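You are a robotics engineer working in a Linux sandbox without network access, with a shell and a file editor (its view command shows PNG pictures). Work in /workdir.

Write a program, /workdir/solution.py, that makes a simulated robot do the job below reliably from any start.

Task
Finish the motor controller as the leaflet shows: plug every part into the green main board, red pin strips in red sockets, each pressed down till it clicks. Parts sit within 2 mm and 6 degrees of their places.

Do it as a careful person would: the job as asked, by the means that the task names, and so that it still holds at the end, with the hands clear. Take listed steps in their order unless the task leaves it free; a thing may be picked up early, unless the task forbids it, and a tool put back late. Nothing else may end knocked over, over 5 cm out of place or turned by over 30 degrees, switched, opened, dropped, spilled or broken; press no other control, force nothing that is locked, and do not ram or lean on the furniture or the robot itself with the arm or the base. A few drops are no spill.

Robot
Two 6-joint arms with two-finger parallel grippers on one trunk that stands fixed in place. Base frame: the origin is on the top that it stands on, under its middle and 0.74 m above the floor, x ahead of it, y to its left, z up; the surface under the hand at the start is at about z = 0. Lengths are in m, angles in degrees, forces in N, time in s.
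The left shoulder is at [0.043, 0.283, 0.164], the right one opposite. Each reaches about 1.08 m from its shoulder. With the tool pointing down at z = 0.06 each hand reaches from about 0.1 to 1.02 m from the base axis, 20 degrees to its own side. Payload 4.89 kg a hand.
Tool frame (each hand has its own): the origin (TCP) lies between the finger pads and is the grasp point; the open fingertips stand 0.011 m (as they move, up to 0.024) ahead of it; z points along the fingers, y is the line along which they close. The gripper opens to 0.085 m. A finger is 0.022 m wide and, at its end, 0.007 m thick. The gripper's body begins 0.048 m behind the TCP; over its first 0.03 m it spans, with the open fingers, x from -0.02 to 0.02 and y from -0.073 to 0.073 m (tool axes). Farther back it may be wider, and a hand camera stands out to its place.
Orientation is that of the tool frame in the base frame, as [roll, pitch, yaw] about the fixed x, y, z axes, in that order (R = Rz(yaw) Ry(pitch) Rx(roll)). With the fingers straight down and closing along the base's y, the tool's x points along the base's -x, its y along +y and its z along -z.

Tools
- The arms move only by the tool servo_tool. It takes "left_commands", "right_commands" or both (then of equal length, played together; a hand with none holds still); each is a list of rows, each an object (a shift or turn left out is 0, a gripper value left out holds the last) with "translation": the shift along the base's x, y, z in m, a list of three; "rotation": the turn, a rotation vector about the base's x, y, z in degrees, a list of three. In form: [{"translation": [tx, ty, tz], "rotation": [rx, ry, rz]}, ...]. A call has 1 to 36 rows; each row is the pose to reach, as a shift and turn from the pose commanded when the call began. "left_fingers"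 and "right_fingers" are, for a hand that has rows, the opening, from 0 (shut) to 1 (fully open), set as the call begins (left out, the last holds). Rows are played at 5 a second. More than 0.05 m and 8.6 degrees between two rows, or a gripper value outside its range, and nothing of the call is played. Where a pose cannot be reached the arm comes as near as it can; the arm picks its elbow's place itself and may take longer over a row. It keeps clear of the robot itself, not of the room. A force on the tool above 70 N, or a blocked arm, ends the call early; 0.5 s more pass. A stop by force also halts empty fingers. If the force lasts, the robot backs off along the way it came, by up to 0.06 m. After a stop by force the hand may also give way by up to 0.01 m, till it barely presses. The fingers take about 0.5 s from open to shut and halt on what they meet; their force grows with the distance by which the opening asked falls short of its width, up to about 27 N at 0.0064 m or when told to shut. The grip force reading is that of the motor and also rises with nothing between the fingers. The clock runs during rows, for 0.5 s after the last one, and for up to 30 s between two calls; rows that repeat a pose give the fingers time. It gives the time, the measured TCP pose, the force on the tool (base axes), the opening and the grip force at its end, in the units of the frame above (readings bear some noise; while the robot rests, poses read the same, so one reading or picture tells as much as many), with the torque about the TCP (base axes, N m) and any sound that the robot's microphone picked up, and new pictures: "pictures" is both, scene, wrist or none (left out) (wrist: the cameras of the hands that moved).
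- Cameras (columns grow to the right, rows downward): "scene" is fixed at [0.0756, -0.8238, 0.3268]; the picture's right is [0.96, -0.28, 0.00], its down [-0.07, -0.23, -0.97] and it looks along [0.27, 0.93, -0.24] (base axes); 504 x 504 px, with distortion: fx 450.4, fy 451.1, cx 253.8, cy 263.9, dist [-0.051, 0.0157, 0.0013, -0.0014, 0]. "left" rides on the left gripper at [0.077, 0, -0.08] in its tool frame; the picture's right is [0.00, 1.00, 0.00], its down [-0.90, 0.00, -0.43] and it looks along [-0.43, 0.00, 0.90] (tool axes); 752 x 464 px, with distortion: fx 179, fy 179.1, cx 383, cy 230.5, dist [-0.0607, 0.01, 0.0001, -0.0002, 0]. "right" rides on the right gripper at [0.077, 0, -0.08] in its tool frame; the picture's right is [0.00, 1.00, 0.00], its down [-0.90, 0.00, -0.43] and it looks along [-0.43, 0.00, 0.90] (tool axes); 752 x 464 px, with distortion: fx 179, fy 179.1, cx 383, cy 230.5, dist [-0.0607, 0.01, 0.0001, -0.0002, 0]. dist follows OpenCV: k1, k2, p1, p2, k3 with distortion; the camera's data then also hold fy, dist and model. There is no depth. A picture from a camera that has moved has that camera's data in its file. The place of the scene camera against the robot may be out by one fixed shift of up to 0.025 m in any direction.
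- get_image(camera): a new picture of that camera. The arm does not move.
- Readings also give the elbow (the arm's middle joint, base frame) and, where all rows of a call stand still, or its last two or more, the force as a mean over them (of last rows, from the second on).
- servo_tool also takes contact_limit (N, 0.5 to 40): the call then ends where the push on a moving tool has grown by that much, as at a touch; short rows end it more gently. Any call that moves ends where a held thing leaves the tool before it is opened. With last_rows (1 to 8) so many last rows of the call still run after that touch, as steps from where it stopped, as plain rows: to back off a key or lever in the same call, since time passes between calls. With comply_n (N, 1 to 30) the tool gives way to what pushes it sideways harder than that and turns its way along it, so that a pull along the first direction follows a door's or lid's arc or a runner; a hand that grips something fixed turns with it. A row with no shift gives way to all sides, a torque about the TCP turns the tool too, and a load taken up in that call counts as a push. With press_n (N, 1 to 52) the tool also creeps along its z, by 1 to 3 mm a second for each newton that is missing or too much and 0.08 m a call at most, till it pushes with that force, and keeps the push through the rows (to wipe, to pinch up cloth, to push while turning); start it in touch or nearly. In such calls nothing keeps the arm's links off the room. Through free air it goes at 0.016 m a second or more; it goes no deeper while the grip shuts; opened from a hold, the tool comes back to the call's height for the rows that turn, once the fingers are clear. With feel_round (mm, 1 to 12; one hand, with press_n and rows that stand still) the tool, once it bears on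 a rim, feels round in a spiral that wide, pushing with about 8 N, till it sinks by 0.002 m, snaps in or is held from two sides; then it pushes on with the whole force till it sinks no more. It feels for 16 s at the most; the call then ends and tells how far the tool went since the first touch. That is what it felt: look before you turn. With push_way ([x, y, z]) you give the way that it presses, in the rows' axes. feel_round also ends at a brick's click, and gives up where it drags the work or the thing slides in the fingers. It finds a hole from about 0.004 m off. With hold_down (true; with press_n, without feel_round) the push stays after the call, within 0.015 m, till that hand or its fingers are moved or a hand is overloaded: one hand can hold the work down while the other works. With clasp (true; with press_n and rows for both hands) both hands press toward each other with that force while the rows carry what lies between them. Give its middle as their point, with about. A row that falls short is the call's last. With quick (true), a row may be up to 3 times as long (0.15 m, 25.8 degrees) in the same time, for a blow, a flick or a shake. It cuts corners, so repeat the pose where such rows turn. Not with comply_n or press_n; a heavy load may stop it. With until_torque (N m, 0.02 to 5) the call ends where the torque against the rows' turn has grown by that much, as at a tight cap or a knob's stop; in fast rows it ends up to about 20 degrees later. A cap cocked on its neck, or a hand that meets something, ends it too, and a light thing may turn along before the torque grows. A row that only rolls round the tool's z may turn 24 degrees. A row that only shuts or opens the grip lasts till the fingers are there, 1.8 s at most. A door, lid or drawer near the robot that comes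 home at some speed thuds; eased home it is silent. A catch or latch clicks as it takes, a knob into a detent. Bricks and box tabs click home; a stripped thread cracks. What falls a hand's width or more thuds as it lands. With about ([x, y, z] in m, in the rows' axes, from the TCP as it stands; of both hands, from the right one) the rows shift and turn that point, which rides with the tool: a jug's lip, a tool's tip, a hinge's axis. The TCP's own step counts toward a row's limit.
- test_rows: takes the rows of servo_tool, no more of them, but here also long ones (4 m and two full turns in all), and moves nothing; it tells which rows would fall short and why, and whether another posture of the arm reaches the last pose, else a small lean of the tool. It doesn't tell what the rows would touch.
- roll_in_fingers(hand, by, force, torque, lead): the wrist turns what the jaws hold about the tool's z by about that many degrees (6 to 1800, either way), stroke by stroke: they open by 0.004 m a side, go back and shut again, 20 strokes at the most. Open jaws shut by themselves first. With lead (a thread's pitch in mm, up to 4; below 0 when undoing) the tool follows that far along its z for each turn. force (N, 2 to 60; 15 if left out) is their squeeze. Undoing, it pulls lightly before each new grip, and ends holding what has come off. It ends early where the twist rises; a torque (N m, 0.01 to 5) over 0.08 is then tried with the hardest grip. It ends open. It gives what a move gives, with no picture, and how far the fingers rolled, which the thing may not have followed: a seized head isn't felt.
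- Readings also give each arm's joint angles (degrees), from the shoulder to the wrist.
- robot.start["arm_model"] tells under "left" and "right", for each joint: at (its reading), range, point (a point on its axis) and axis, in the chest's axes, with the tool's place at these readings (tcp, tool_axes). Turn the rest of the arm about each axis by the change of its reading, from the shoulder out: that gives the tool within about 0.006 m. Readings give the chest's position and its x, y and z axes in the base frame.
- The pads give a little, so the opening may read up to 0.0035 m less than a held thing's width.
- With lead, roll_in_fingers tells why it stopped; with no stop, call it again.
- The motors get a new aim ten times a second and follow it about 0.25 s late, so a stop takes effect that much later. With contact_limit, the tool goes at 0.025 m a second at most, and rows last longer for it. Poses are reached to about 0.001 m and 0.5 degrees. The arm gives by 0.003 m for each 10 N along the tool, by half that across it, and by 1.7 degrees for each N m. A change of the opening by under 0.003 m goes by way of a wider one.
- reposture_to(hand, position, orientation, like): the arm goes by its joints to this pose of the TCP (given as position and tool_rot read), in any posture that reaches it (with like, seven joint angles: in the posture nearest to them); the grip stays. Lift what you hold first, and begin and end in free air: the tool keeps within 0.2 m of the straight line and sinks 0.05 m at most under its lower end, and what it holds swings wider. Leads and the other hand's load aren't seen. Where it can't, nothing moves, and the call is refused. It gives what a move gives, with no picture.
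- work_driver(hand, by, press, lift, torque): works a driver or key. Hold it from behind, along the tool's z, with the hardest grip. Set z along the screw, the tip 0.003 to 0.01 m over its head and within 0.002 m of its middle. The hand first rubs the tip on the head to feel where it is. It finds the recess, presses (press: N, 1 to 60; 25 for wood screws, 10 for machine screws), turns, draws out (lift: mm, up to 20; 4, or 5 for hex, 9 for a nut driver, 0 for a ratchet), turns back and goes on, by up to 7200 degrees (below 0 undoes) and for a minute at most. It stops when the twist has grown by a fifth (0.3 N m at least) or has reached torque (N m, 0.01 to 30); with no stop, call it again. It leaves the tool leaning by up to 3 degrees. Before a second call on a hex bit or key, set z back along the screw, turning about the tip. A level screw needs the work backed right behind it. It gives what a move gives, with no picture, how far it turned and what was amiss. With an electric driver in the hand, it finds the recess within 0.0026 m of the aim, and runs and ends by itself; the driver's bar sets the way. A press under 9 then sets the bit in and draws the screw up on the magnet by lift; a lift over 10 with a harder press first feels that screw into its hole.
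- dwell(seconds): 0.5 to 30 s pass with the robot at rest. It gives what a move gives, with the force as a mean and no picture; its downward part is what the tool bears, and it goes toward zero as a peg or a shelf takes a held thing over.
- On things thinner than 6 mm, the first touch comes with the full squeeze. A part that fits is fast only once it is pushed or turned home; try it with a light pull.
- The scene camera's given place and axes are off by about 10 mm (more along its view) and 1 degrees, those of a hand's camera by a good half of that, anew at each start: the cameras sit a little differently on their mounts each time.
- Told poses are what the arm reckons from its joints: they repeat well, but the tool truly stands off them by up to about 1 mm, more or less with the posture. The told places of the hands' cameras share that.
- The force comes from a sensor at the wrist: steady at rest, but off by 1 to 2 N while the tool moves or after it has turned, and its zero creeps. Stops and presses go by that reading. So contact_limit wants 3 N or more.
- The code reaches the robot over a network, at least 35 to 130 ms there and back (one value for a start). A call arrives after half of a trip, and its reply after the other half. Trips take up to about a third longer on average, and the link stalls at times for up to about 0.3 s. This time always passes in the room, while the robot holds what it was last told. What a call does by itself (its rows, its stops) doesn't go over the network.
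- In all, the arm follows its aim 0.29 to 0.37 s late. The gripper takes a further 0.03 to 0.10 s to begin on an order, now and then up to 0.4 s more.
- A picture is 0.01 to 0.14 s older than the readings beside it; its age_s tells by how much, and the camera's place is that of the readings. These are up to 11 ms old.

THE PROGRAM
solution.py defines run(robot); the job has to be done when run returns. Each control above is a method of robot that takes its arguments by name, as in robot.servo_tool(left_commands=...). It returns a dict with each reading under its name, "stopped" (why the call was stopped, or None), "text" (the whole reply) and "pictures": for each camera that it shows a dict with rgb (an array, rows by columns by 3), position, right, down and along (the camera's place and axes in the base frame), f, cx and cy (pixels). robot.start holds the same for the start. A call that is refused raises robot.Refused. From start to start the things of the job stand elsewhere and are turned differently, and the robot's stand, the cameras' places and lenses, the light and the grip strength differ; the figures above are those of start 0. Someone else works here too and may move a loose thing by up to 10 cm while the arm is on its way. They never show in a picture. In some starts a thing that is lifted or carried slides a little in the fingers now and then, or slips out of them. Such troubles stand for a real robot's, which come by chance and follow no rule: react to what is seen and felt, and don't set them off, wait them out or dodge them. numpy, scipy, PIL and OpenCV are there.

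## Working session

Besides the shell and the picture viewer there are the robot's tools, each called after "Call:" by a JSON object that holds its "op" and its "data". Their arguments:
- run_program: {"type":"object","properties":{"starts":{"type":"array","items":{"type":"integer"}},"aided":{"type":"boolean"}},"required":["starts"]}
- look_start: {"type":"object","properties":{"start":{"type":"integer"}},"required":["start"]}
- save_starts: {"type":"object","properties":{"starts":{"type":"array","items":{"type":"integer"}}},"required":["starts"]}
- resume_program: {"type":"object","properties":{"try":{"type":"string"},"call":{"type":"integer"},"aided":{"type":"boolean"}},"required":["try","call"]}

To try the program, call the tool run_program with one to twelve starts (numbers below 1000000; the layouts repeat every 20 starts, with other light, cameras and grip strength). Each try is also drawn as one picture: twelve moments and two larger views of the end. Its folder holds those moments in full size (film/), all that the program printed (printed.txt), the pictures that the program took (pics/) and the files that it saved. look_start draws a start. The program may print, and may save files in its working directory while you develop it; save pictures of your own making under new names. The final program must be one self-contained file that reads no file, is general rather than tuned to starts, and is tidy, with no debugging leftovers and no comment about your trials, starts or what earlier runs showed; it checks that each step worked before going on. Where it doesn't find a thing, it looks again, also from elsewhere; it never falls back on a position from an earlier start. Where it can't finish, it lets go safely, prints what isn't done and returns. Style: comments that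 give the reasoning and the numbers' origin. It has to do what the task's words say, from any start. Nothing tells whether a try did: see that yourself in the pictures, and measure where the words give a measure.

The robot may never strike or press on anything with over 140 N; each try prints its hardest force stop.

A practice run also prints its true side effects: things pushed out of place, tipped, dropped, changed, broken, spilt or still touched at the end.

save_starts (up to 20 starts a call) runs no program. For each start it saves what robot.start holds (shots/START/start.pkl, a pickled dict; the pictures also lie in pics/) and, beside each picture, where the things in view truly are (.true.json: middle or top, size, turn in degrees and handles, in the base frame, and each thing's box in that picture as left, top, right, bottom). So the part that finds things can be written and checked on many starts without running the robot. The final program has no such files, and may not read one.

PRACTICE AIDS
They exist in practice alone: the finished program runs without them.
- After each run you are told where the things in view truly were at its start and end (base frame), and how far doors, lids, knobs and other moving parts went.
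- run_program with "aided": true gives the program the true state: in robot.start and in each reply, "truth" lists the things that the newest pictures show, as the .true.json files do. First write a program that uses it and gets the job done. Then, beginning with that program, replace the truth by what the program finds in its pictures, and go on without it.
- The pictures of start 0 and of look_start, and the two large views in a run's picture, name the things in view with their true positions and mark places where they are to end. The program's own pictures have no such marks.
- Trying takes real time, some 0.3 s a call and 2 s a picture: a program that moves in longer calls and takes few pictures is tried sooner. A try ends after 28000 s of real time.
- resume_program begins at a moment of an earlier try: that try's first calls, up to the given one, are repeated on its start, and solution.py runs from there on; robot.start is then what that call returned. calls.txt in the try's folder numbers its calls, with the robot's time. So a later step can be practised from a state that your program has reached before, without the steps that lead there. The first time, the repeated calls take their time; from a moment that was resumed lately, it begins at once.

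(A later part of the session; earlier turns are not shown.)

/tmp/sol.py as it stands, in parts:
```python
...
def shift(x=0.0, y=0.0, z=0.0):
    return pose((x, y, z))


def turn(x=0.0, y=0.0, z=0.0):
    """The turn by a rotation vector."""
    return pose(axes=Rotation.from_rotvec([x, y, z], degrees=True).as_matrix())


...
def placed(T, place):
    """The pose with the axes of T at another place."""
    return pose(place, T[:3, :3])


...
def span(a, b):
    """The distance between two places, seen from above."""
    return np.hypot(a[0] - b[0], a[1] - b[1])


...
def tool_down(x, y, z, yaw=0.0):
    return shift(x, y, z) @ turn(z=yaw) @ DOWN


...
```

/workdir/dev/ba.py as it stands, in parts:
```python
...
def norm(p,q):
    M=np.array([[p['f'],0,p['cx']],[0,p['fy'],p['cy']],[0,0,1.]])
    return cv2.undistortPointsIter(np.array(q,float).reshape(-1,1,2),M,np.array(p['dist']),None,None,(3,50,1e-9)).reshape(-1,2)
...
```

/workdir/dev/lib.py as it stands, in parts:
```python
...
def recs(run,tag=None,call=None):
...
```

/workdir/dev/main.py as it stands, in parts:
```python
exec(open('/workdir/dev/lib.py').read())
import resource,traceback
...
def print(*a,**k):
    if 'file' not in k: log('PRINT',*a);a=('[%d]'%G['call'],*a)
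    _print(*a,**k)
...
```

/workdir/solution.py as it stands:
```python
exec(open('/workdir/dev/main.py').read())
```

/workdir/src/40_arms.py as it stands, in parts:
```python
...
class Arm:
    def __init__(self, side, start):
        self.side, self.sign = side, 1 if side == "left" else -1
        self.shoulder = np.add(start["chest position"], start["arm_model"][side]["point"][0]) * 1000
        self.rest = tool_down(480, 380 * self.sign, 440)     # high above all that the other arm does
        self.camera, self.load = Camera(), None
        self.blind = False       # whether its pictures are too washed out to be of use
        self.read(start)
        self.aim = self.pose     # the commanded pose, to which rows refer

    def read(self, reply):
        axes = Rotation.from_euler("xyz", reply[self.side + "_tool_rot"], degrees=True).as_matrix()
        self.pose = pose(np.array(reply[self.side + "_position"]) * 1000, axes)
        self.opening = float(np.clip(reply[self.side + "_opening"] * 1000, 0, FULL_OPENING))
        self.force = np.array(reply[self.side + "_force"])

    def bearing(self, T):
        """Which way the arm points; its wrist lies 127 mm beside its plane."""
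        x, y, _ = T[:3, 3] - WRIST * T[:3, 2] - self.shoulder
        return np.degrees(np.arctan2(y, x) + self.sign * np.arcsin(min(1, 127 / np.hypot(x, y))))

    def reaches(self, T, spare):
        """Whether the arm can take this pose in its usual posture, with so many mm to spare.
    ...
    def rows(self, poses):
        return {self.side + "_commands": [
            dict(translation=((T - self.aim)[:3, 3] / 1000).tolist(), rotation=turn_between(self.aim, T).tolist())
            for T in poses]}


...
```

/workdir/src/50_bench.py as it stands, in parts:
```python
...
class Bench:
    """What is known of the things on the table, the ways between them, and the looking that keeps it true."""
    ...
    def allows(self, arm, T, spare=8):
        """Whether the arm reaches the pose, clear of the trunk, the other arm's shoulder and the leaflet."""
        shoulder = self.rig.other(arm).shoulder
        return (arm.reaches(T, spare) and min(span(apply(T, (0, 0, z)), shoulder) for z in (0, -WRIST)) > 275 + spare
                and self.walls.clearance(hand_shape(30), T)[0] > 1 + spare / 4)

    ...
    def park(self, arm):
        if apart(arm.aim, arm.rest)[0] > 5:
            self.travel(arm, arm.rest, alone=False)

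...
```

Call:
{"op": "run_program", "data": {"starts": [77,59,61,65,66,70,78], "aided": true}}

```text
start 77: the program ran to its end; ended at 906 s after 488 calls; force stops 0; side effects: none; picture: runs/030_start77/film.png
truly, at the start (base frame, m): green main board middle [0.385, -0.082, 0.021], turned -89.0 degrees; purple stepper driver middle [0.492, 0.23, 0.019], turned -26.0 degrees; purple stepper driver middle [0.523, 0.119, 0.019], turned 58.0 degrees; purple stepper driver middle [0.538, -0.033, 0.019], turned -122.0 degrees; purple stepper driver middle [0.51, 0.024, 0.019], turned 154.0 degrees; blue processor board middle [0.462, 0.121, 0.027], turned 18.0 degrees; black radio module middle [0.273, 0.158, 0.015], turned 94.0 degrees; black relay middle [0.252, -0.27, 0.024], turned -57.0 degrees; red blade fuse middle [0.491, -0.166, 0.01], turned 138.0 degrees; yellow blade fuse middle [0.274, -0.169, 0.01], turned 126.0 degrees; orange terminal block middle [0.24, -0.352, 0.019], turned -33.0 degrees; white buzzer middle [0.272, -0.216, 0.017], turned 12.0 degrees; motor controller leaflet middle [0.67, -0.07, 0.133], turned -90.0 degrees; grey work mat middle [0.38, -0.082, 0.013], turned -89.0 degrees
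truly, at the end (base frame, m): green main board middle [0.385, -0.083, 0.021], turned -89.0 degrees; purple stepper driver middle [0.418, -0.023, 0.038], turned -90.0 degrees; purple stepper driver middle [0.419, -0.143, 0.038], turned -90.0 degrees; purple stepper driver middle [0.418, -0.063, 0.038], turned -90.0 degrees; purple stepper driver middle [0.418, -0.103, 0.038], turned -90.0 degrees; blue processor board middle [0.38, -0.034, 0.034], turned -89.0 degrees; black radio module middle [0.38, -0.097, 0.033], turned -90.0 degrees; black relay middle [0.381, -0.143, 0.043], turned -89.0 degrees; red blade fuse middle [0.343, -0.026, 0.036], turned -90.0 degrees; yellow blade fuse middle [0.343, -0.067, 0.037], turned 91.0 degrees; orange terminal block middle [0.344, -0.133, 0.038], turned -89.0 degrees; white buzzer middle [0.343, -0.1, 0.036], turned -91.0 degrees
[164] stepper driver: it doesn't click down into its socket
[487] All parts are plugged in.

start 59: the program ran to its end; ended at 959 s after 486 calls; force stops 0; side effects: none; picture: runs/030_start59/film.png
truly, at the start (base frame, m): green main board middle [0.33, 0.08, 0.021], turned -90.0 degrees; purple stepper driver middle [0.35, 0.408, 0.019], turned 15.0 degrees; purple stepper driver middle [0.202, 0.09, 0.019], turned 52.0 degrees; purple stepper driver middle [0.253, 0.225, 0.019], turned 88.0 degrees; purple stepper driver middle [0.443, -0.113, 0.019], turned -12.0 degrees; blue processor board middle [0.356, 0.448, 0.007], turned -16.0 degrees; black radio module middle [0.483, 0.14, 0.015], turned 58.0 degrees; black relay middle [0.166, -0.014, 0.024], turned 117.0 degrees; red blade fuse middle [0.271, -0.218, 0.01], turned 94.0 degrees; yellow blade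 fuse middle [0.481, -0.019, 0.01], turned -118.0 degrees; orange terminal block middle [0.478, -0.134, 0.019], turned -121.0 degrees; white buzzer middle [0.297, -0.175, 0.017], turned 159.0 degrees; motor controller leaflet middle [0.62, 0.08, 0.133], turned -90.0 degrees; grey work mat middle [0.325, 0.08, 0.013], turned -90.0 degrees
truly, at the end (base frame, m): green main board middle [0.33, 0.08, 0.021], turned -90.0 degrees; purple stepper driver middle [0.363, 0.02, 0.038], turned -91.0 degrees; purple stepper driver middle [0.363, 0.14, 0.038], turned -90.0 degrees; purple stepper driver middle [0.363, 0.06, 0.038], turned -90.0 degrees; purple stepper driver middle [0.363, 0.1, 0.038], turned -90.0 degrees; blue processor board middle [0.325, 0.129, 0.034], turned -90.0 degrees; black radio module middle [0.326, 0.066, 0.033], turned -90.0 degrees; black relay middle [0.326, 0.02, 0.043], turned -90.0 degrees; red blade fuse middle [0.288, 0.138, 0.036], turned 90.0 degrees; yellow blade fuse middle [0.288, 0.095, 0.036], turned 90.0 degrees; orange terminal block middle [0.288, 0.03, 0.038], turned -90.0 degrees; white buzzer middle [0.288, 0.063, 0.036], turned -90.0 degrees
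[248] relay: it doesn't click down into its socket
[485] All parts are plugged in.

start 61: the program ran to its end; ended at 1391 s after 722 calls; force stops 0; side effects: none; picture: runs/030_start61/film.png
truly, at the start (base frame, m): green main board middle [0.327, 0.124, 0.021], turned -89.0 degrees; purple stepper driver middle [0.207, 0.259, 0.019], turned 10.0 degrees; purple stepper driver middle [0.278, 0.264, 0.019], turned 55.0 degrees; purple stepper driver middle [0.445, -0.019, 0.019], turned 166.0 degrees; purple stepper driver middle [0.475, 0.391, 0.019], turned -8.0 degrees; blue processor board middle [0.342, 0.428, 0.015], turned 127.0 degrees; black radio module middle [0.504, 0.209, 0.01], turned -180.0 degrees; black relay middle [0.263, -0.121, 0.016], turned 179.0 degrees; red blade fuse middle [0.197, -0.056, 0.01], turned 32.0 degrees; yellow blade fuse middle [0.37, -0.094, 0.01], turned 138.0 degrees; orange terminal block middle [0.216, 0.166, 0.019], turned -139.0 degrees; white buzzer middle [0.181, 0.043, 0.017], turned -42.0 degrees; motor controller leaflet middle [0.609, 0.124, 0.133], turned -90.0 degrees; grey work mat middle [0.322, 0.124, 0.013], turned -89.0 degrees
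truly, at the end (base frame, m): green main board middle [0.327, 0.125, 0.021], turned -89.0 degrees; purple stepper driver middle [0.359, 0.185, 0.038], turned -89.0 degrees; purple stepper driver middle [0.36, 0.145, 0.038], turned -89.0 degrees; purple stepper driver middle [0.36, 0.105, 0.038], turned -89.0 degrees; purple stepper driver middle [0.361, 0.065, 0.038], turned -89.0 degrees; blue processor board middle [0.321, 0.173, 0.034], turned -89.0 degrees; black radio module middle [0.322, 0.111, 0.033], turned -89.0 degrees; black relay middle [0.323, 0.064, 0.043], turned -89.0 degrees; red blade fuse middle [0.284, 0.182, 0.036], turned -89.0 degrees; yellow blade fuse middle [0.285, 0.141, 0.036], turned 91.0 degrees; orange terminal block middle [0.286, 0.074, 0.038], turned -89.0 degrees; white buzzer middle [0.285, 0.107, 0.036], turned 92.0 degrees
[200] radio module: the fingers met something on their way to it
[245] radio module: the fingers met something on their way to it
[277] radio module: the fingers met something on their way to it
[308] radio module: the fingers met something on their way to it
[360] radio module: the fingers met something on their way to it
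[439] relay: it no longer lies where it was
[553] yellow blade fuse: it no longer lies where it was
[721] All parts are plugged in.

start 65: the program ran to its end; ended at 1046 s after 555 calls; force stops 0; side effects: none; picture: runs/030_start65/film.png
truly, at the start (base frame, m): green main board middle [0.372, 0.021, 0.021], turned -91.0 degrees; purple stepper driver middle [0.477, 0.267, 0.019], turned -168.0 degrees; purple stepper driver middle [0.502, 0.162, 0.019], turned -52.0 degrees; purple stepper driver middle [0.272, -0.042, 0.019], turned -154.0 degrees; purple stepper driver middle [0.468, 0.223, 0.019], turned -147.0 degrees; blue processor board middle [0.31, 0.281, 0.015], turned 11.0 degrees; black radio module middle [0.334, 0.22, 0.015], turned 142.0 degrees; black relay middle [0.552, 0.027, 0.012], turned -34.0 degrees; red blade fuse middle [0.327, -0.244, 0.01], turned -60.0 degrees; yellow blade fuse middle [0.43, -0.141, 0.029], turned -30.0 degrees; orange terminal block middle [0.494, -0.163, 0.019], turned 75.0 degrees; white buzzer middle [0.479, -0.227, 0.017], turned -85.0 degrees; motor controller leaflet middle [0.67, 0.041, 0.133], turned -90.0 degrees; grey work mat middle [0.367, 0.021, 0.013], turned -91.0 degrees
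truly, at the end (base frame, m): green main board middle [0.373, 0.021, 0.021], turned -91.0 degrees; purple stepper driver middle [0.406, 0.08, 0.038], turned -91.0 degrees; purple stepper driver middle [0.405, -0.04, 0.038], turned -91.0 degrees; purple stepper driver middle [0.405, 0.0, 0.038], turned -91.0 degrees; purple stepper driver middle [0.406, 0.04, 0.038], turned -91.0 degrees; blue processor board middle [0.368, 0.07, 0.034], turned -91.0 degrees; black radio module middle [0.368, 0.007, 0.033], turned -91.0 degrees; black relay middle [0.367, -0.039, 0.043], turned -91.0 degrees; red blade fuse middle [0.331, 0.079, 0.036], turned 89.0 degrees; yellow blade fuse middle [0.331, 0.038, 0.036], turned -91.0 degrees; orange terminal block middle [0.33, -0.029, 0.038], turned -91.0 degrees; white buzzer middle [0.33, 0.004, 0.036], turned -92.0 degrees
[242] relay: the relay slipped out of the fingers
[554] All parts are plugged in.

start 66: the program ran to its end; ended at 976 s after 508 calls; force stops 0; side effects: none; picture: runs/030_start66/film.png
truly, at the start (base frame, m): green main board middle [0.337, -0.03, 0.021], turned -89.0 degrees; purple stepper driver middle [0.424, 0.306, 0.019], turned 79.0 degrees; purple stepper driver middle [0.449, 0.051, 0.019], turned 23.0 degrees; purple stepper driver middle [0.453, -0.117, 0.019], turned 66.0 degrees; purple stepper driver middle [0.361, 0.346, 0.01], turned 26.0 degrees; blue processor board middle [0.275, 0.207, 0.015], turned -16.0 degrees; black radio module middle [0.366, 0.166, 0.015], turned 17.0 degrees; black relay middle [0.174, -0.253, 0.024], turned 52.0 degrees; red blade fuse middle [0.215, -0.041, 0.01], turned -117.0 degrees; yellow blade fuse middle [0.223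, -0.2, 0.01], turned -29.0 degrees; orange terminal block middle [0.251, -0.321, 0.019], turned 73.0 degrees; white buzzer middle [0.318, -0.329, 0.017], turned 96.0 degrees; motor controller leaflet middle [0.62, -0.02, 0.133], turned -90.0 degrees; grey work mat middle [0.332, -0.03, 0.013], turned -89.0 degrees
truly, at the end (base frame, m): green main board middle [0.336, -0.03, 0.021], turned -89.0 degrees; purple stepper driver middle [0.37, -0.09, 0.038], turned -89.0 degrees; purple stepper driver middle [0.368, 0.03, 0.038], turned -89.0 degrees; purple stepper driver middle [0.369, -0.01, 0.038], turned -89.0 degrees; purple stepper driver middle [0.37, -0.05, 0.038], turned -89.0 degrees; blue processor board middle [0.331, 0.019, 0.034], turned -89.0 degrees; black radio module middle [0.332, -0.044, 0.033], turned -89.0 degrees; black relay middle [0.333, -0.09, 0.043], turned -89.0 degrees; red blade fuse middle [0.293, 0.027, 0.036], turned -89.0 degrees; yellow blade fuse middle [0.294, -0.015, 0.036], turned -89.0 degrees; orange terminal block middle [0.295, -0.081, 0.038], turned -89.0 degrees; white buzzer middle [0.295, -0.048, 0.036], turned -91.0 degrees
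[149] stepper driver: it doesn't click down into its socket
[507] All parts are plugged in.

start 70: the program ran to its end; ended at 1029 s after 756 calls; force stops 0; side effects: wj fuse10 is still touched; picture: runs/030_start70/film.png
truly, at the start (base frame, m): green main board middle [0.222, 0.062, 0.021], turned 178.0 degrees; purple stepper driver middle [0.411, 0.204, 0.019], turned -87.0 degrees; purple stepper driver middle [0.296, 0.353, 0.019], turned -82.0 degrees; purple stepper driver middle [0.309, 0.242, 0.019], turned 111.0 degrees; purple stepper driver middle [0.237, 0.212, 0.019], turned 138.0 degrees; blue processor board middle [0.368, 0.413, 0.007], turned -101.0 degrees; black radio module middle [0.386, 0.104, 0.015], turned -16.0 degrees; black relay middle [0.391, -0.178, 0.024], turned 100.0 degrees; red blade fuse middle [0.166, -0.212, 0.01], turned -127.0 degrees; yellow blade fuse middle [0.343, -0.162, 0.01], turned -17.0 degrees; orange terminal block middle [0.29, -0.084, 0.019], turned 140.0 degrees; white buzzer middle [0.214, -0.142, 0.017], turned -109.0 degrees; motor controller leaflet middle [0.57, 0.03, 0.133], turned -90.0 degrees; grey work mat middle [0.275, 0.03, 0.013], turned -90.0 degrees
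truly, at the end (base frame, m): green main board middle [0.222, 0.062, 0.021], turned 178.0 degrees; purple stepper driver middle [0.201, 0.03, 0.038], turned 178.0 degrees; purple stepper driver middle [0.161, 0.031, 0.038], turned 177.0 degrees; purple stepper driver middle [0.241, 0.028, 0.038], turned 178.0 degrees; purple stepper driver middle [0.281, 0.027, 0.038], turned 178.0 degrees; blue processor board middle [0.271, 0.065, 0.034], turned 178.0 degrees; black radio module middle [0.208, 0.067, 0.033], turned 178.0 degrees; black relay middle [0.162, 0.069, 0.043], turned 178.0 degrees; red blade fuse middle [0.165, -0.213, 0.057], turned -128.0 degrees; yellow blade fuse middle [0.344, -0.162, 0.01], turned -16.0 degrees; orange terminal block middle [0.29, -0.084, 0.019], turned 140.0 degrees; white buzzer middle [0.214, -0.142, 0.017], turned -109.0 degrees; grey work mat middle [0.275, 0.03, 0.013], turned -90.0 degrees
nal block: a pose was out of reach
[599] terminal block: a pose was out of reach
[602] last look: a pose was out of reach
[605] red blade fuse: a pose was out of reach
[608] red blade fuse: a pose was out of reach
[611] red blade fuse: a pose was out of reach
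[614] red blade fuse: a pose was out of reach
[617] red blade fuse: a pose was out of reach
[620] red blade fuse: a pose was out of reach
[623] red blade fuse: a pose was out of reach
[626] red blade fuse: a pose was out of reach
[629] red blade fuse: a pose was out of reach
[632] red blade fuse: a pose was out of reach
[635] red blade fuse: a pose was out of reach
[638] red blade fuse: a pose was out of reach
[641] yellow blade fuse: a pose was out of reach
[644] yellow blade fuse: a pose was out of reach
[647] yellow blade fuse: a pose was out of reach
[650] yellow blade fuse: a pose was out of reach
[653] yellow blade fuse: a pose was out of reach
[656] yellow blade fuse: a pose was out of reach
[659] yellow blade fuse: a pose was out of reach
[662] yellow blade fuse: a pose was out of reach
[665] yellow blade fuse: a pose was out of reach
[668] yellow blade fuse: a pose was out of reach
[671] yellow blade fuse: a pose was out of reach
[674] yellow blade fuse: a pose was out of reach
[677] buzzer: a pose was out of reach
[680] buzzer: a pose was out of reach
[683] buzzer: a pose was out of reach
[686] buzzer: a pose was out of reach
[689] buzzer: a pose was out of reach
[692] buzzer: a pose was out of reach
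[695] buzzer: a pose was out of reach
[698] buzzer: a pose was out of reach
[701] buzzer: a pose was out of reach
[704] buzzer: a pose was out of reach
[707] buzzer: a pose was out of reach
[710] buzzer: a pose was out of reach
[713] terminal block: a pose was out of reach
[716] terminal block: a pose was out of reach
[719] terminal block: a pose was out of reach
[722] terminal block: a pose was out of reach
[725] terminal block: a pose was out of reach
[728] terminal block: a pose was out of reach
[731] terminal block: a pose was out of reach
[734] terminal block: a pose was out of reach
[737] terminal block: a pose was out of reach
[740] terminal block: a pose was out of reach
[743] terminal block: a pose was out of reach
[746] terminal block: a pose was out of reach
[749] clearing the hands: a pose was out of reach
[752] clearing the hands: a pose was out of reach
[755] clearing the hands: a pose was out of reach
[755] Not plugged in: red blade fuse, yellow blade fuse, buzzer, terminal block

start 78: the program ran to its end; ended at 1024 s after 534 calls; force stops 0; side effects: none; picture: runs/030_start78/film.png
truly, at the start (base frame, m): green main board middle [0.237, -0.145, 0.021], turned 132.0 degrees; purple stepper driver middle [0.441, 0.067, 0.019], turned -110.0 degrees; purple stepper driver middle [0.323, 0.01, 0.019], turned -90.0 degrees; purple stepper driver middle [0.438, 0.266, 0.011], turned 70.0 degrees; purple stepper driver middle [0.421, 0.207, 0.019], turned 65.0 degrees; blue processor board middle [0.401, -0.059, 0.015], turned 136.0 degrees; black radio module middle [0.475, 0.208, 0.015], turned 116.0 degrees; black relay middle [0.314, -0.478, 0.012], turned -35.0 degrees; red blade fuse middle [0.462, -0.42, 0.01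], turned -177.0 degrees; yellow blade fuse middle [0.476, -0.126, 0.01], turned -151.0 degrees; orange terminal block middle [0.427, -0.167, 0.019], turned -145.0 degrees; white buzzer middle [0.419, -0.113, 0.017], turned -48.0 degrees; motor controller leaflet middle [0.613, -0.096, 0.133], turned -92.0 degrees; grey work mat middle [0.325, -0.12, 0.013], turned -90.0 degrees
truly, at the end (base frame, m): green main board middle [0.238, -0.145, 0.021], turned 132.0 degrees; purple stepper driver middle [0.2, -0.152, 0.038], turned 132.0 degrees; purple stepper driver middle [0.226, -0.182, 0.038], turned 132.0 degrees; purple stepper driver middle [0.253, -0.212, 0.038], turned 132.0 degrees; purple stepper driver middle [0.173, -0.123, 0.038], turned 132.0 degrees; blue processor board middle [0.274, -0.178, 0.034], turned 132.0 degrees; black radio module middle [0.232, -0.131, 0.033], turned 132.0 degrees; black relay middle [0.201, -0.097, 0.043], turned 132.0 degrees; red blade fuse middle [0.308, -0.16, 0.036], turned -48.0 degrees; yellow blade fuse middle [0.28, -0.129, 0.036], turned -48.0 degrees; orange terminal block middle [0.235, -0.08, 0.038], turned 132.0 degrees; white buzzer middle [0.257, -0.104, 0.036], turned 132.0 degrees
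[10] first look: the main board wasn't found
[20] first look: the main board wasn't found
[167] stepper driver: the stepper driver slipped out of the fingers
[325] relay: it is stuck, and there is no room to hold down what it sticks in
[533] All parts are plugged in.
```

```bash
cd /workdir; sed -n '/FILL red/,$p' runs/030_start70/log.txt | head -34 | cut -c1-330; echo; head -14 runs/030_start78/log.txt | cut -c1-200; echo; sed -n '/FILL radio/,/FILL relay/p' runs/030_start61/log.txt | grep -v "board\|stock" | cut -c1-200 | head -50
```

```text
[303 584] FILL red blade fuse (-58, -42)
[303 584]   for_lump Rx19/120[-0.  -2.8  9.8] > Lx19/30[ 0.  12.2  9.2] (-7.8)
[306 592]    confirm like 0.39 [-0.1 -0.1  0. ] [-0. -0. -0.] TRUE d[ 0.5  0.3 -0.1] y-127 t86 h54 l87
[307 594]    r {'contact_limit': 5} [ 170.9 -216.8   34.1] F [0.0, 0.0, 0.6] op 26.8 
[308 596]    r {'contact_limit': 4} [ 171.  -216.9   34.1] F [-0.2, 0.3, 1.1] op 26.8 ['stopped in row 4 (right hand): TOUCH']
[309 597]    r  [ 171.2 -217.1   34.4] F [0.3, -1.1, 1.5] op 19.1 
[311 599]    r  [ 170.9 -217.    81.1] F [-0.7, 0.4, -0.7] op 19.1 ["right hand out of reach, approached as far as the arm can: row 2 (row 2: the arm would meet the robot's body; short by 0.013 m and 0.0 degrees)"]
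[311 599] PRINT red blade fuse: a pose was out of reach
[312 600]    r  [ 171.1 -217.    81.1] F [-0.4, 0.3, -0.6] op 19.1 ["right hand out of reach, approached as far as the arm can: row 1 (row 1: the arm would meet the robot's body; short by 0.013 m and 0.0 degrees)"]
[313 601]    r  [ 171.1 -217.    81.1] F [-0.4, 0.2, -0.7] op 19.1 ["right hand out of reach, approached as far as the arm can: row 1 (row 1: the arm would meet the robot's body; short by 0.04 m and 0.0 degrees)"]
[314 602]    r  [ 171.1 -217.    81.1] F [0.1, 0.3, -0.5] op 19.1 ["right hand out of reach, approached as far as the arm can: row 1 (row 1: the arm would meet the robot's body; short by 0.013 m and 0.0 degrees)"]
[314 602] PRINT red blade fuse: a pose was out of reach
[315 603]    r  [ 171.1 -217.    81.1] F [-0.3, 0.4, -0.5] op 19.1 ["right hand out of reach, approached as far as the arm can: row 1 (row 1: the arm would meet the robot's body; short by 0.013 m and 0.0 degrees)"]
[316 604]    r  [ 171.1 -217.    81.1] F [0.1, 0.6, -0.6] op 19.1 ["right hand out of reach, approached as far as the arm can: row 1 (row 1: the arm would meet the robot's body; short by 0.04 m and 0.0 degrees)"]
[317 605]    r  [ 171.1 -217.    81.1] F [-0.1, 0.5, -0.9] op 19.1 ["right hand out of reach, approached as far as the arm can: row 1 (row 1: the arm would meet the robot's body; short by 0.013 m and 0.0 degrees)"]
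[317 605] PRINT red blade fuse: a pose was out of reach
[318 606]    r  [ 171.1 -217.    81.1] F [0.2, 0.6, -0.5] op 19.1 ["right hand out of reach, approached as far as the arm can: row 1 (row 1: the arm would meet the robot's body; short by 0.013 m and 0.0 degrees)"]
[319 607]    r  [ 171.1 -217.    81.1] F [0.1, 0.7, -0.7] op 19.1 ["right hand out of reach, approached as far as the arm can: row 1 (row 1: the arm would meet the robot's body; short by 0.04 m and 0.0 degrees)"]
[320 608]    r  [ 171.1 -217.    81.1] F [0.0, 0.5, -0.4] op 19.1 ["right hand out of reach, approached as far as the arm can: row 1 (row 1: the arm would meet the robot's body; short by 0.013 m and 0.0 degrees)"]
[320 608] PRINT red blade fuse: a pose was out of reach
[321 609]    r  [ 171.1 -217.    81.1] F [0.2, 0.6, -0.1] op 19.1 ["right hand out of reach, approached as far as the arm can: row 1 (row 1: the arm would meet the robot's body; short by 0.013 m and 0.0 degrees)"]
[322 610]    r  [ 171.1 -217.    81.1] F [0.1, 0.8, -0.5] op 19.1 ["right hand out of reach, approached as far as the arm can: row 1 (row 1: the arm would meet the robot's body; short by 0.04 m and 0.0 degrees)"]
[323 611]    r  [ 171.1 -217.    81.1] F [0.0, 0.8, -0.4] op 19.1 ["right hand out of reach, approached as far as the arm can: row 1 (row 1: the arm would meet the robot's body; short by 0.013 m and 0.0 degrees)"]
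[323 611] PRINT red blade fuse: a pose was out of reach
[324 612]    r  [ 171.1 -217.    81.1] F [-0.1, 0.3, -0.2] op 19.1 ["right hand out of reach, approached as far as the arm can: row 1 (row 1: the arm would meet the robot's body; short by 0.013 m and 0.0 degrees)"]
[325 613]    r  [ 171.1 -217.    81.1] F [-0.4, 0.7, -0.4] op 19.1 ["right hand out of reach, approached as far as the arm can: row 1 (row 1: the arm would meet the robot's body; short by 0.04 m and 0.0 degrees)"]
[326 614]    r  [ 171.1 -217.    81.1] F [0.0, 0.6, -0.4] op 19.1 ["right hand out of reach, approached as far as the arm can: row 1 (row 1: the arm would meet the robot's body; short by 0.013 m and 0.0 degrees)"]
[326 614] PRINT red blade fuse: a pose was out of reach
[327 615]    r  [ 171.1 -217.    81.1] F [0.0, 0.8, -0.2] op 19.1 ["right hand out of reach, approached as far as the arm can: row 1 (row 1: the arm would meet the robot's body; short by 0.013 m and 0.0 degrees)"]
[328 616]    r  [ 171.1 -217.    81.1] F [-0.2, 0.5, -0.1] op 19.1 ["right hand out of reach, approached as far as the arm can: row 1 (row 1: the arm would meet the robot's body; short by 0.04 m and 0.0 degrees)"]
[329 617]    r  [ 171.1 -217.    81.1] F [-0.2, 0.7, 0.0] op 19.1 ["right hand out of reach, approached as far as the arm can: row 1 (row 1: the arm would meet the robot's body; short by 0.013 m and 0.0 degrees)"]
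[329 617] PRINT red blade fuse: a pose was out of reach
[330 618]    r  [ 171.1 -217.    81.1] F [-0.4, 0.4, -0.2] op 19.1 ["right hand out of reach, approached as far as the arm can: row 1 (row 1: the arm would meet the robot's body; short by 0.013 m and 0.0 degrees)"]
[331 619]    r  [ 171.1 -217.    81.1] F [-0.2, 0.3, 0.1] op 19.1 ["right hand out of reach, approached as far as the arm can: row 1 (row 1: the arm would meet the robot's body; short by 0.04 m and 0.0 degrees)"]

[10 12] cal 2 [ 0.8  0.9 -6.9  0.  -0.  -0. ] [ 237.1 -145.7   33.1] h132.4 l0.3 rms 0.27 TRUE d[ -0.1   0.7 -12.1] y132 t0
[10 12] cal 2 [ 0.9  0.8 -6.9 -0.  -0.1 -0.1] [ 237.1 -145.7   33.1] h132.4 l0.3 rms 0.27 TRUE d[ -0.1   0.7 -12.1] y132 t0
[10 12] cal 2 [ 0.8  0.9 -6.9  0.  -0.  -0. ] [ 237.1 -145.7   33.1] h132.4 l0.3 rms 0.26 TRUE d[ -0.1   0.7 -12.1] y132 t0
[10 12] PRINT first look: the main board wasn't found
[20 40] cal 2 [ 0.7  0.8 -6.9 -0.  -0.  -0. ] [ 237.1 -145.7   33.1] h132.4 l0.2 rms 0.26 TRUE d[ -0.1   0.7 -12.1] y132 t0
[20 40] cal 2 [ 0.8  0.6 -6.9 -0.1 -0.  -0. ] [ 237.1 -145.7   33.1] h132.4 l0.3 rms 0.27 TRUE d[ -0.1   0.7 -12.1] y132 t0
[20 40] cal 2 [ 0.7  0.8 -6.9 -0.  -0.  -0. ] [ 237.1 -145.7   33.1] h132.4 l0.2 rms 0.26 TRUE d[ -0.1   0.7 -12.1] y132 t0
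[20 40] PRINT first look: the main board wasn't found
[32 74] cal 3 [ 0.9  1.3 -6.7  0.1 -0.2  0.2] [ 237.2 -145.7   33.1] h132.1 l0.3 rms 0.32 TRUE d[ -0.2   0.7 -12.1] y132 t0
[32 74] cal 3 [ 0.9  1.3 -6.7  0.1 -0.2  0.2] [ 237.2 -145.7   33.1] h132.1 l0.3 rms 0.32 TRUE d[ -0.2   0.7 -12.1] y132 t0
[43 100] cal 5 [ 3.2 -3.1 -6.5 -1.   0.3  0.4] [ 237.2 -146.    33.2] h132.1 l0.3 rms 1.17 TRUE d[ -0.2   1.  -12.2] y132 t0
[43 100] cal 5 [ 3.2 -3.2 -6.5 -1.   0.3  0.4] [ 237.2 -146.    33.2] h132.1 l0.2 rms 1.13 TRUE d[ -0.2   1.  -12.2] y132 t0
[56 121] stock 17 mat [ 325.9 -120.6   -0. ] h-89.9 l0.0 leaf [518. -96.   0.] h-2.0 l60.0
[56 121] FILL stepper driver (np.float64(-60.0), np.int64(33))

[191 358] FILL radio module (14, -5)
[197 365]   identify [500.6 211.1   7. ] radio  like 0.65 [502.6 209.9  10.3] h-179.3 l146.9 TRUE d[ 1.1 -0.9  0.2] y-179 t150
[197 365]   for_lump Ly24/180[0.  0.  6.2] > Rx25/90[ 0.  14.5  3.6] > Ly24/0[ 0.  0. -1.] (-6.5)
[199 381]    confirm like 0.69 [0.3 0.1 0. ] [-0.   0.  -0.6] TRUE d[ 1.1 -0.9  0.2] y-179 t150 h-179 l147
[200 383]    l {'contact_limit': 5} [488.1 210.2  33.6] F [0.6, -0.4, 0.6] op 32.0 ['stopped in row 2 (left hand): TOUCH']
[200 383] PRINT radio module: the fingers met something on their way to it
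[229 430]   identify [196.3 -63.6  14.9] red bl like 0.79 [194.  -52.7   9.8] h31.6 l86.6 TRUE d[ 1.3 -0.5 -0. ] y32 t86
[235 442]   identify [ 265.7 -125.9   14.9] relay like 0.70 [ 262.9 -111.3   15.7] h179.2 l90.0 TRUE d[ 1.2 -0.1  0.3] y179 t90
[242 456]   identify [496.7 211.4  14.9] radio  like 0.62 [502.3 209.6  10.3] h-179.0 l146.9 TRUE d[ 1.4 -0.6  0.2] y-179 t150
[242 456]   for_lump Ly24/180[0.  0.  6.2] > Rx25/90[ 0.  14.5  3.6] > Ly24/0[ 0.  0. -1.] (-6.8)
[244 476]    confirm like 0.75 [0.5 0.3 0. ] [-0.   0.  -1.1] TRUE d[ 1.4 -0.6  0.2] y-179 t150 h-179 l147
[245 478]    l {'contact_limit': 5} [487.7 210.3  33.5] F [-1.0, -0.1, 0.7] op 32.0 ['stopped in row 2 (left hand): TOUCH']
[245 478] PRINT radio module: the fingers met something on their way to it
[273 519]   identify [500.4 211.    7. ] radio  like 0.64 [502.5 209.6  10.3] h-179.6 l146.9 TRUE d[ 1.2 -0.6  0.2] y-179 t150
[273 519]   for_lump Ry24/180[0.  0.  6.2] > Lx25/90[ 0.  14.5  3.6] > Ry24/0[ 0.  0. -1.] (-6.9)
[276 543]    confirm like 0.65 [0.3 0.6 0. ] [-0.   0.1 -0.1] TRUE d[ 1.2 -0.6  0.2] y-179 t150 h-180 l147
[277 545]    r {'contact_limit': 5} [488.  209.7  34.1] F [0.6, 0.4, 0.9] op 31.7 ['stopped in row 2 (right hand): TOUCH']
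[277 545] PRINT radio module: the fingers met something on their way to it
[305 585]   identify [496.6 210.7  14.9] radio  like 0.60 [502.3 209.6  10.3] h-178.7 l146.9 TRUE d[ 1.4 -0.6  0.2] y-179 t150
[305 585]   for_lump Ly24/180[0.  0.  6.2] > Rx25/90[ 0.  14.5  3.6] > Ly24/0[ 0.  0. -1.] (-7.3)
[307 602]    confirm like 0.72 [0.3 0.4 0. ] [-0.   0.  -1.3] TRUE d[ 1.4 -0.6  0.2] y-179 t150 h-179 l147
[308 604]    l {'contact_limit': 5} [488.2 209.7  33.5] F [-0.6, 0.2, 0.5] op 32.0 ['stopped in row 2 (left hand): TOUCH']
[308 604] PRINT radio module: the fingers met something on their way to it
[336 643]   identify [260.5 123.5  21.2] radio  like 0.05 
[343 657]   identify [196.6 -55.5  14.9] red bl like 0.69 [194.2 -52.7   9.8] h31.2 l86.6 TRUE d[ 1.1 -0.5  0. ] y32 t86
[350 671]   identify [317.6 208.9  32.1] buzzer like -0.08 
[356 682]   identify [500.3 210.7   7. ] radio  like 0.68 [502.5 209.9  10.3] h-179.9 l146.9 TRUE d[ 1.2 -0.9  0.2] y-179 t150
[356 682]   for_lump Ry24/180[0.  0.  6.2] > Lx25/90[ 0.  14.5  3.6] > Ry24/0[ 0.  0. -1.] (-7.3)
[359 700]    confirm like 0.65 [0.2 0.6 0. ] [-0.1  0.  -0.1] TRUE d[ 1.2 -0.9  0.2] y-179 t150 h-180 l147
[360 702]    r {'contact_limit': 5} [488.1 210.3  33.9] F [0.5, 0.4, 0.8] op 31.7 ['stopped in row 2 (right hand): TOUCH']
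[360 702] PRINT radio module: the fingers met something on their way to it
[388 740]   identify [496.7 211.   14.9] radio  like 0.54 [502.5 209.7  10.3] h-179.2 l146.9 TRUE d[ 1.2 -0.7  0.2] y-179 t150
[388 740]   for_lump Ly24/150[3.9 0.  2.9] > Rx25/90[ 0.  14.5 11.1] > Ly24/0[ 0.  0. -1.] (-7.0)
[390 750]    confirm like 0.54 [0.1 0.1 0. ] [ 0.   0.  -0.4] TRUE d[ 1.2 -0.7  0.2] y-179 t150 h-179 l147
[391 752]    l {'contact_limit': 5} [499.4 209.2  32.1] F [-0.3, 0.1, 0.6] op 32.0 ['stopped in row 3 (left hand): TOUCH']
[392 754]    l  [499.6 209.6  32.7] F [0.3, 1.7, 1.5] op 23.9 
[394 756]   for_load Ly24/150[2.3 0.  0.5] > Rx25/90[ 0.  14.5 11.1] > Ly24/0[ 0.  0. -1.] (-5.2)
[398 769]    hand_over like -0.25 [ 0.   0.3 -0.5] [ 0.  -0.1  0. ] TRUE d[-0.3 -0.  -0.1] y-161 t129 h-158 l128
[399 772]    r {'contact_limit': 5} [441.4 -11.1  99.8] F [0.3, 0.0, -0.4] op 32.8 
[400 773]    r  [441.4 -11.2  99.9] F [0.2, 0.5, 0.0] op 24.8 
[403 780]   for_load Rx25/90[ 0.  14.1 10.8] > Ly24/0[ 0.  0. -1.] (-3.2)
[407 790]    hand_over like 0.47 [0.8 1.5 0.3] [0.  0.9 0. ] TRUE d[ 0.  -0.2 -0.5] y-3 t45 h-0 l45
[408 792]    l {'contact_limit': 5} [434.6  17.   99.6] F [0.3, -0.4, 0.3] op 32.0 
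[409 794]    l  [434.7  16.9  99.8] F [-0.2, -1.5, 0.9] op 23.9 
[412 800]   for_load Ly24/0[ 0.3  0.  -1.1] (-0.3)
[414 806]    l {'contact_limit': 5} [322.1 111.1  96.5] F [-0.1, 0.0, 0.1] op 23.9 
[416 808]    l {'contact_limit': 5} [321.3 110.4  70. ] F [0.1, 0.2, 0.1] op 23.9 
[418 810]    l {'contact_limit': 5} [321.3 110.7  66.2] F [0.5, 0.0, 0.1] op 23.9 
[419 812]    l {'contact_limit': 4} [322.2 111.1  62. ] F [-0.2, 0.9, 0.0] op 23.9 ['stopped in row 8 (left hand): TOUCH']
[420 821]    l {'press_n': 13, 'feel_round': 2.5} [322.7 111.4  56.2] F [-0.3, 0.9, 0.4] op 23.9 ['the left tool went since the first touch: [0.0006, 0.0004, -0.004]', 'heard: snap', 'stopped in row 5
```

```bash
cd /workdir; sed -n '309,314p' runs/030_start70/calls.txt | cut -c1-400; ls runs/030_start70; grep -l "out of reach" runs/02[2-9]*/log.txt runs/030*/log.txt; python3 - <<'EOF'
exec(open('/workdir/dev/lib.py').read())
st=pickle.load(open('shots/10/start.pkl','rb'))
print(st['arm_model']['right'])
for c,a,t in recs('030_start70','locate',306):
    v=a[0]; T=v.hands[1][1]; print(T)
arm=Arm('right',st)
def info(T):
    sideways = turn(z=arm.bearing(T))[:3, 1]; link = np.cross(T[:3, 2], sideways); link/=np.linalg.norm(link)
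    wrist = T[:3, 3] - WRIST * T[:3, 2]; joint = wrist - 100 * link
    print(T[:3,3],'bearing',arm.bearing(T),'wrist',wrist,'joint',joint,'stretch',np.linalg.norm(np.cross(joint - arm.shoulder, sideways)),'span',span(wrist,arm.shoulder),arm.reaches(T,0),arm.reaches(T,8))
print(arm.shoulder)
info(T)
for z in (34,81,94): info(placed(T,(171,-217,z)))
EOF
```

```text
309 596.9 s servo_tool
310 598.1 s servo_tool
311 599.2 s servo_tool
312 600.2 s servo_tool
313 601.2 s servo_tool
314 602.1 s servo_tool
calls.txt
film
film.png
log.txt
pics
printed.txt
rec.pkl
solution.py
runs/030_start70/log.txt
{'at': [15.79, 14.52, 0.0, 86.85, 101.35, 89.99, 15.79], 'range': [[-170.0, 170.0], [-95.0, 112.0], [0.0, 0.0], [2.0, 164.0], [-66.0, 273.0], [-170.0, 170.0], [-175.0, 175.0]], 'point': [[0.06, -0.42, 0.0], [0.0224, -0.2872, 0.0], [0.0224, -0.2872, 0.0], [0.1606, -0.3843, 0.4115], [0.5304, -0.2797, 0.3342], [0.4959, -0.1575, 0.3342], [0.5921, -0.1303, 0.2342]], 'axis': [[0.0, 0.0, 1.0], [-0.2721, 0.9623, 0.0], [0.0, 0.0, 0.0], [-0.2721, 0.9623, 0.0], [0.2721, -0.9623, 0.0], [-0.9623, -0.2721, 0.0002], [-0.0003, 0.0001, -1.0]], 'slides': [False, False, False, False, False, False, False], 'tcp': [0.592, -0.1303, 0.0922], 'tool_axes': [[-1.0, -0.0001, 0.0003], [0.0, 1.0, 0.0001], [-0.0003, 0.0001, -1.0]]}
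[[  -0.67    0.6    -0.44  184.  ]
 [   0.5     0.8     0.33 -226.  ]
 [   0.55    0.     -0.83   58.9 ]
 [   0.      0.      0.      1.  ]]
[  60.  -420.   163.9]
[ 184.  -226.    58.9] bearing -3.2168096147320493 wrist [ 291.12 -305.79  260.7 ] joint [ 203.72 -300.88  309.04] stretch 199.45005241513073 span 257.7983723855424 True True
[ 171. -217.   34.] bearing -1.0003206194375471 wrist [ 278.12 -296.79  235.8 ] joint [ 190.05 -295.25  283.15] stretch 174.83968811224662 span 250.5128910462958 True True
[ 171. -217.   81.] bearing -1.0003206194375471 wrist [ 278.12 -296.79  282.8 ] joint [ 190.05 -295.25  330.15] stretch 209.732625816988 span 250.5128910462958 True True
[ 171. -217.   94.] bearing -1.0003206194375471 wrist [ 278.12 -296.79  295.8 ] joint [ 190.05 -295.25  343.15] stretch 220.18031995635442 span 250.5128910462958 True True
```

```bash
cd /workdir; cat > dev/reach2.py <<'EOF'
exec(open('/workdir/dev/lib.py').read())
def run(robot):
    rig=Rig(robot);rng=np.random.default_rng(1);out=[]
    global Album;Album=lambda:None
    b=Bench(rig)
    for a in rig.arms: b.park(a)
    arm=rig.arms[1];rig.go(arm,tool_down(450,-250,150))
    while len(out)<500:
        a=rng.uniform(0,2*np.pi);t=rng.uniform(0,52)
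        T=shift(rng.uniform(20,300),rng.uniform(-660,-100),rng.uniform(25,140))@turn(t*np.cos(a),t*np.sin(a))@turn(z=rng.uniform(-180,180))@DOWN
        if not b.allows(arm,T,0) or span(T[:3,3],arm.shoulder)>290: continue
        d=(T[:3,3]-arm.shoulder)*(1,1,0);d/=np.linalg.norm(d)
        O=shift(*d*150)@T
        path=arm.path([arm.aim,O])
        if not all(b.allows(arm,P,0) for P in path): continue
        path=path[::-2][::-1]+[shift(*d*s)@T for s in (100,60,30,0)]
        try: r=robot.test_rows(**arm.rows(path))
        except robot.Refused as e: r={'text':'REFUSED '+str(e)}
        out.append((T,d,len(path),r['text']))
    pickle.dump((robot.start['arm_model'],out),open('out.pkl','wb'))
    print(out[0][3][:300])
EOF
echo "exec(open('/workdir/dev/reach2.py').read())" > solution.py
```

```text
(no output)
```

Call:
{"op": "run_program", "data": {"starts": [70], "aided": true}}

```text
start 70: the program ran to its end; ended at 60 s after 503 calls; force stops 0; side effects: none; picture: runs/031_start70/film.png
truly, at the start (base frame, m): green main board middle [0.222, 0.062, 0.021], turned 178.0 degrees; purple stepper driver middle [0.411, 0.204, 0.019], turned -87.0 degrees; purple stepper driver middle [0.296, 0.353, 0.019], turned -82.0 degrees; purple stepper driver middle [0.309, 0.242, 0.019], turned 111.0 degrees; purple stepper driver middle [0.237, 0.212, 0.019], turned 138.0 degrees; blue processor board middle [0.368, 0.413, 0.007], turned -101.0 degrees; black radio module middle [0.386, 0.104, 0.015], turned -16.0 degrees; black relay middle [0.391, -0.178, 0.024], turned 100.0 degrees; red blade fuse middle [0.166, -0.212, 0.01], turned -127.0 degrees; yellow blade fuse middle [0.343, -0.162, 0.01], turned -17.0 degrees; orange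 terminal block middle [0.29, -0.084, 0.019], turned 140.0 degrees; white buzzer middle [0.214, -0.142, 0.017], turned -109.0 degrees; motor controller leaflet middle [0.57, 0.03, 0.133], turned -90.0 degrees; grey work mat middle [0.275, 0.03, 0.013], turned -90.0 degrees
truly, at the end (base frame, m): green main board middle [0.222, 0.062, 0.021], turned 178.0 degrees; purple stepper driver middle [0.411, 0.204, 0.019], turned -87.0 degrees; purple stepper driver middle [0.296, 0.353, 0.019], turned -82.0 degrees; purple stepper driver middle [0.309, 0.242, 0.019], turned 111.0 degrees; purple stepper driver middle [0.237, 0.212, 0.019], turned 138.0 degrees; blue processor board middle [0.368, 0.413, 0.007], turned -101.0 degrees; black radio module middle [0.386, 0.104, 0.015], turned -16.0 degrees; black relay middle [0.391, -0.178, 0.024], turned 100.0 degrees; red blade fuse middle [0.166, -0.212, 0.01], turned -127.0 degrees; yellow blade fuse middle [0.343, -0.162, 0.01], turned -17.0 degrees; orange terminal block middle [0.29, -0.084, 0.019], turned 140.0 degrees; white buzzer middle [0.214, -0.142, 0.017], turned -109.0 degrees; motor controller leaflet middle [0.57, 0.03, 0.133], turned -90.0 degrees; grey work mat middle [0.275, 0.03, 0.013], turned -90.0 degrees
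every row is in reach
```

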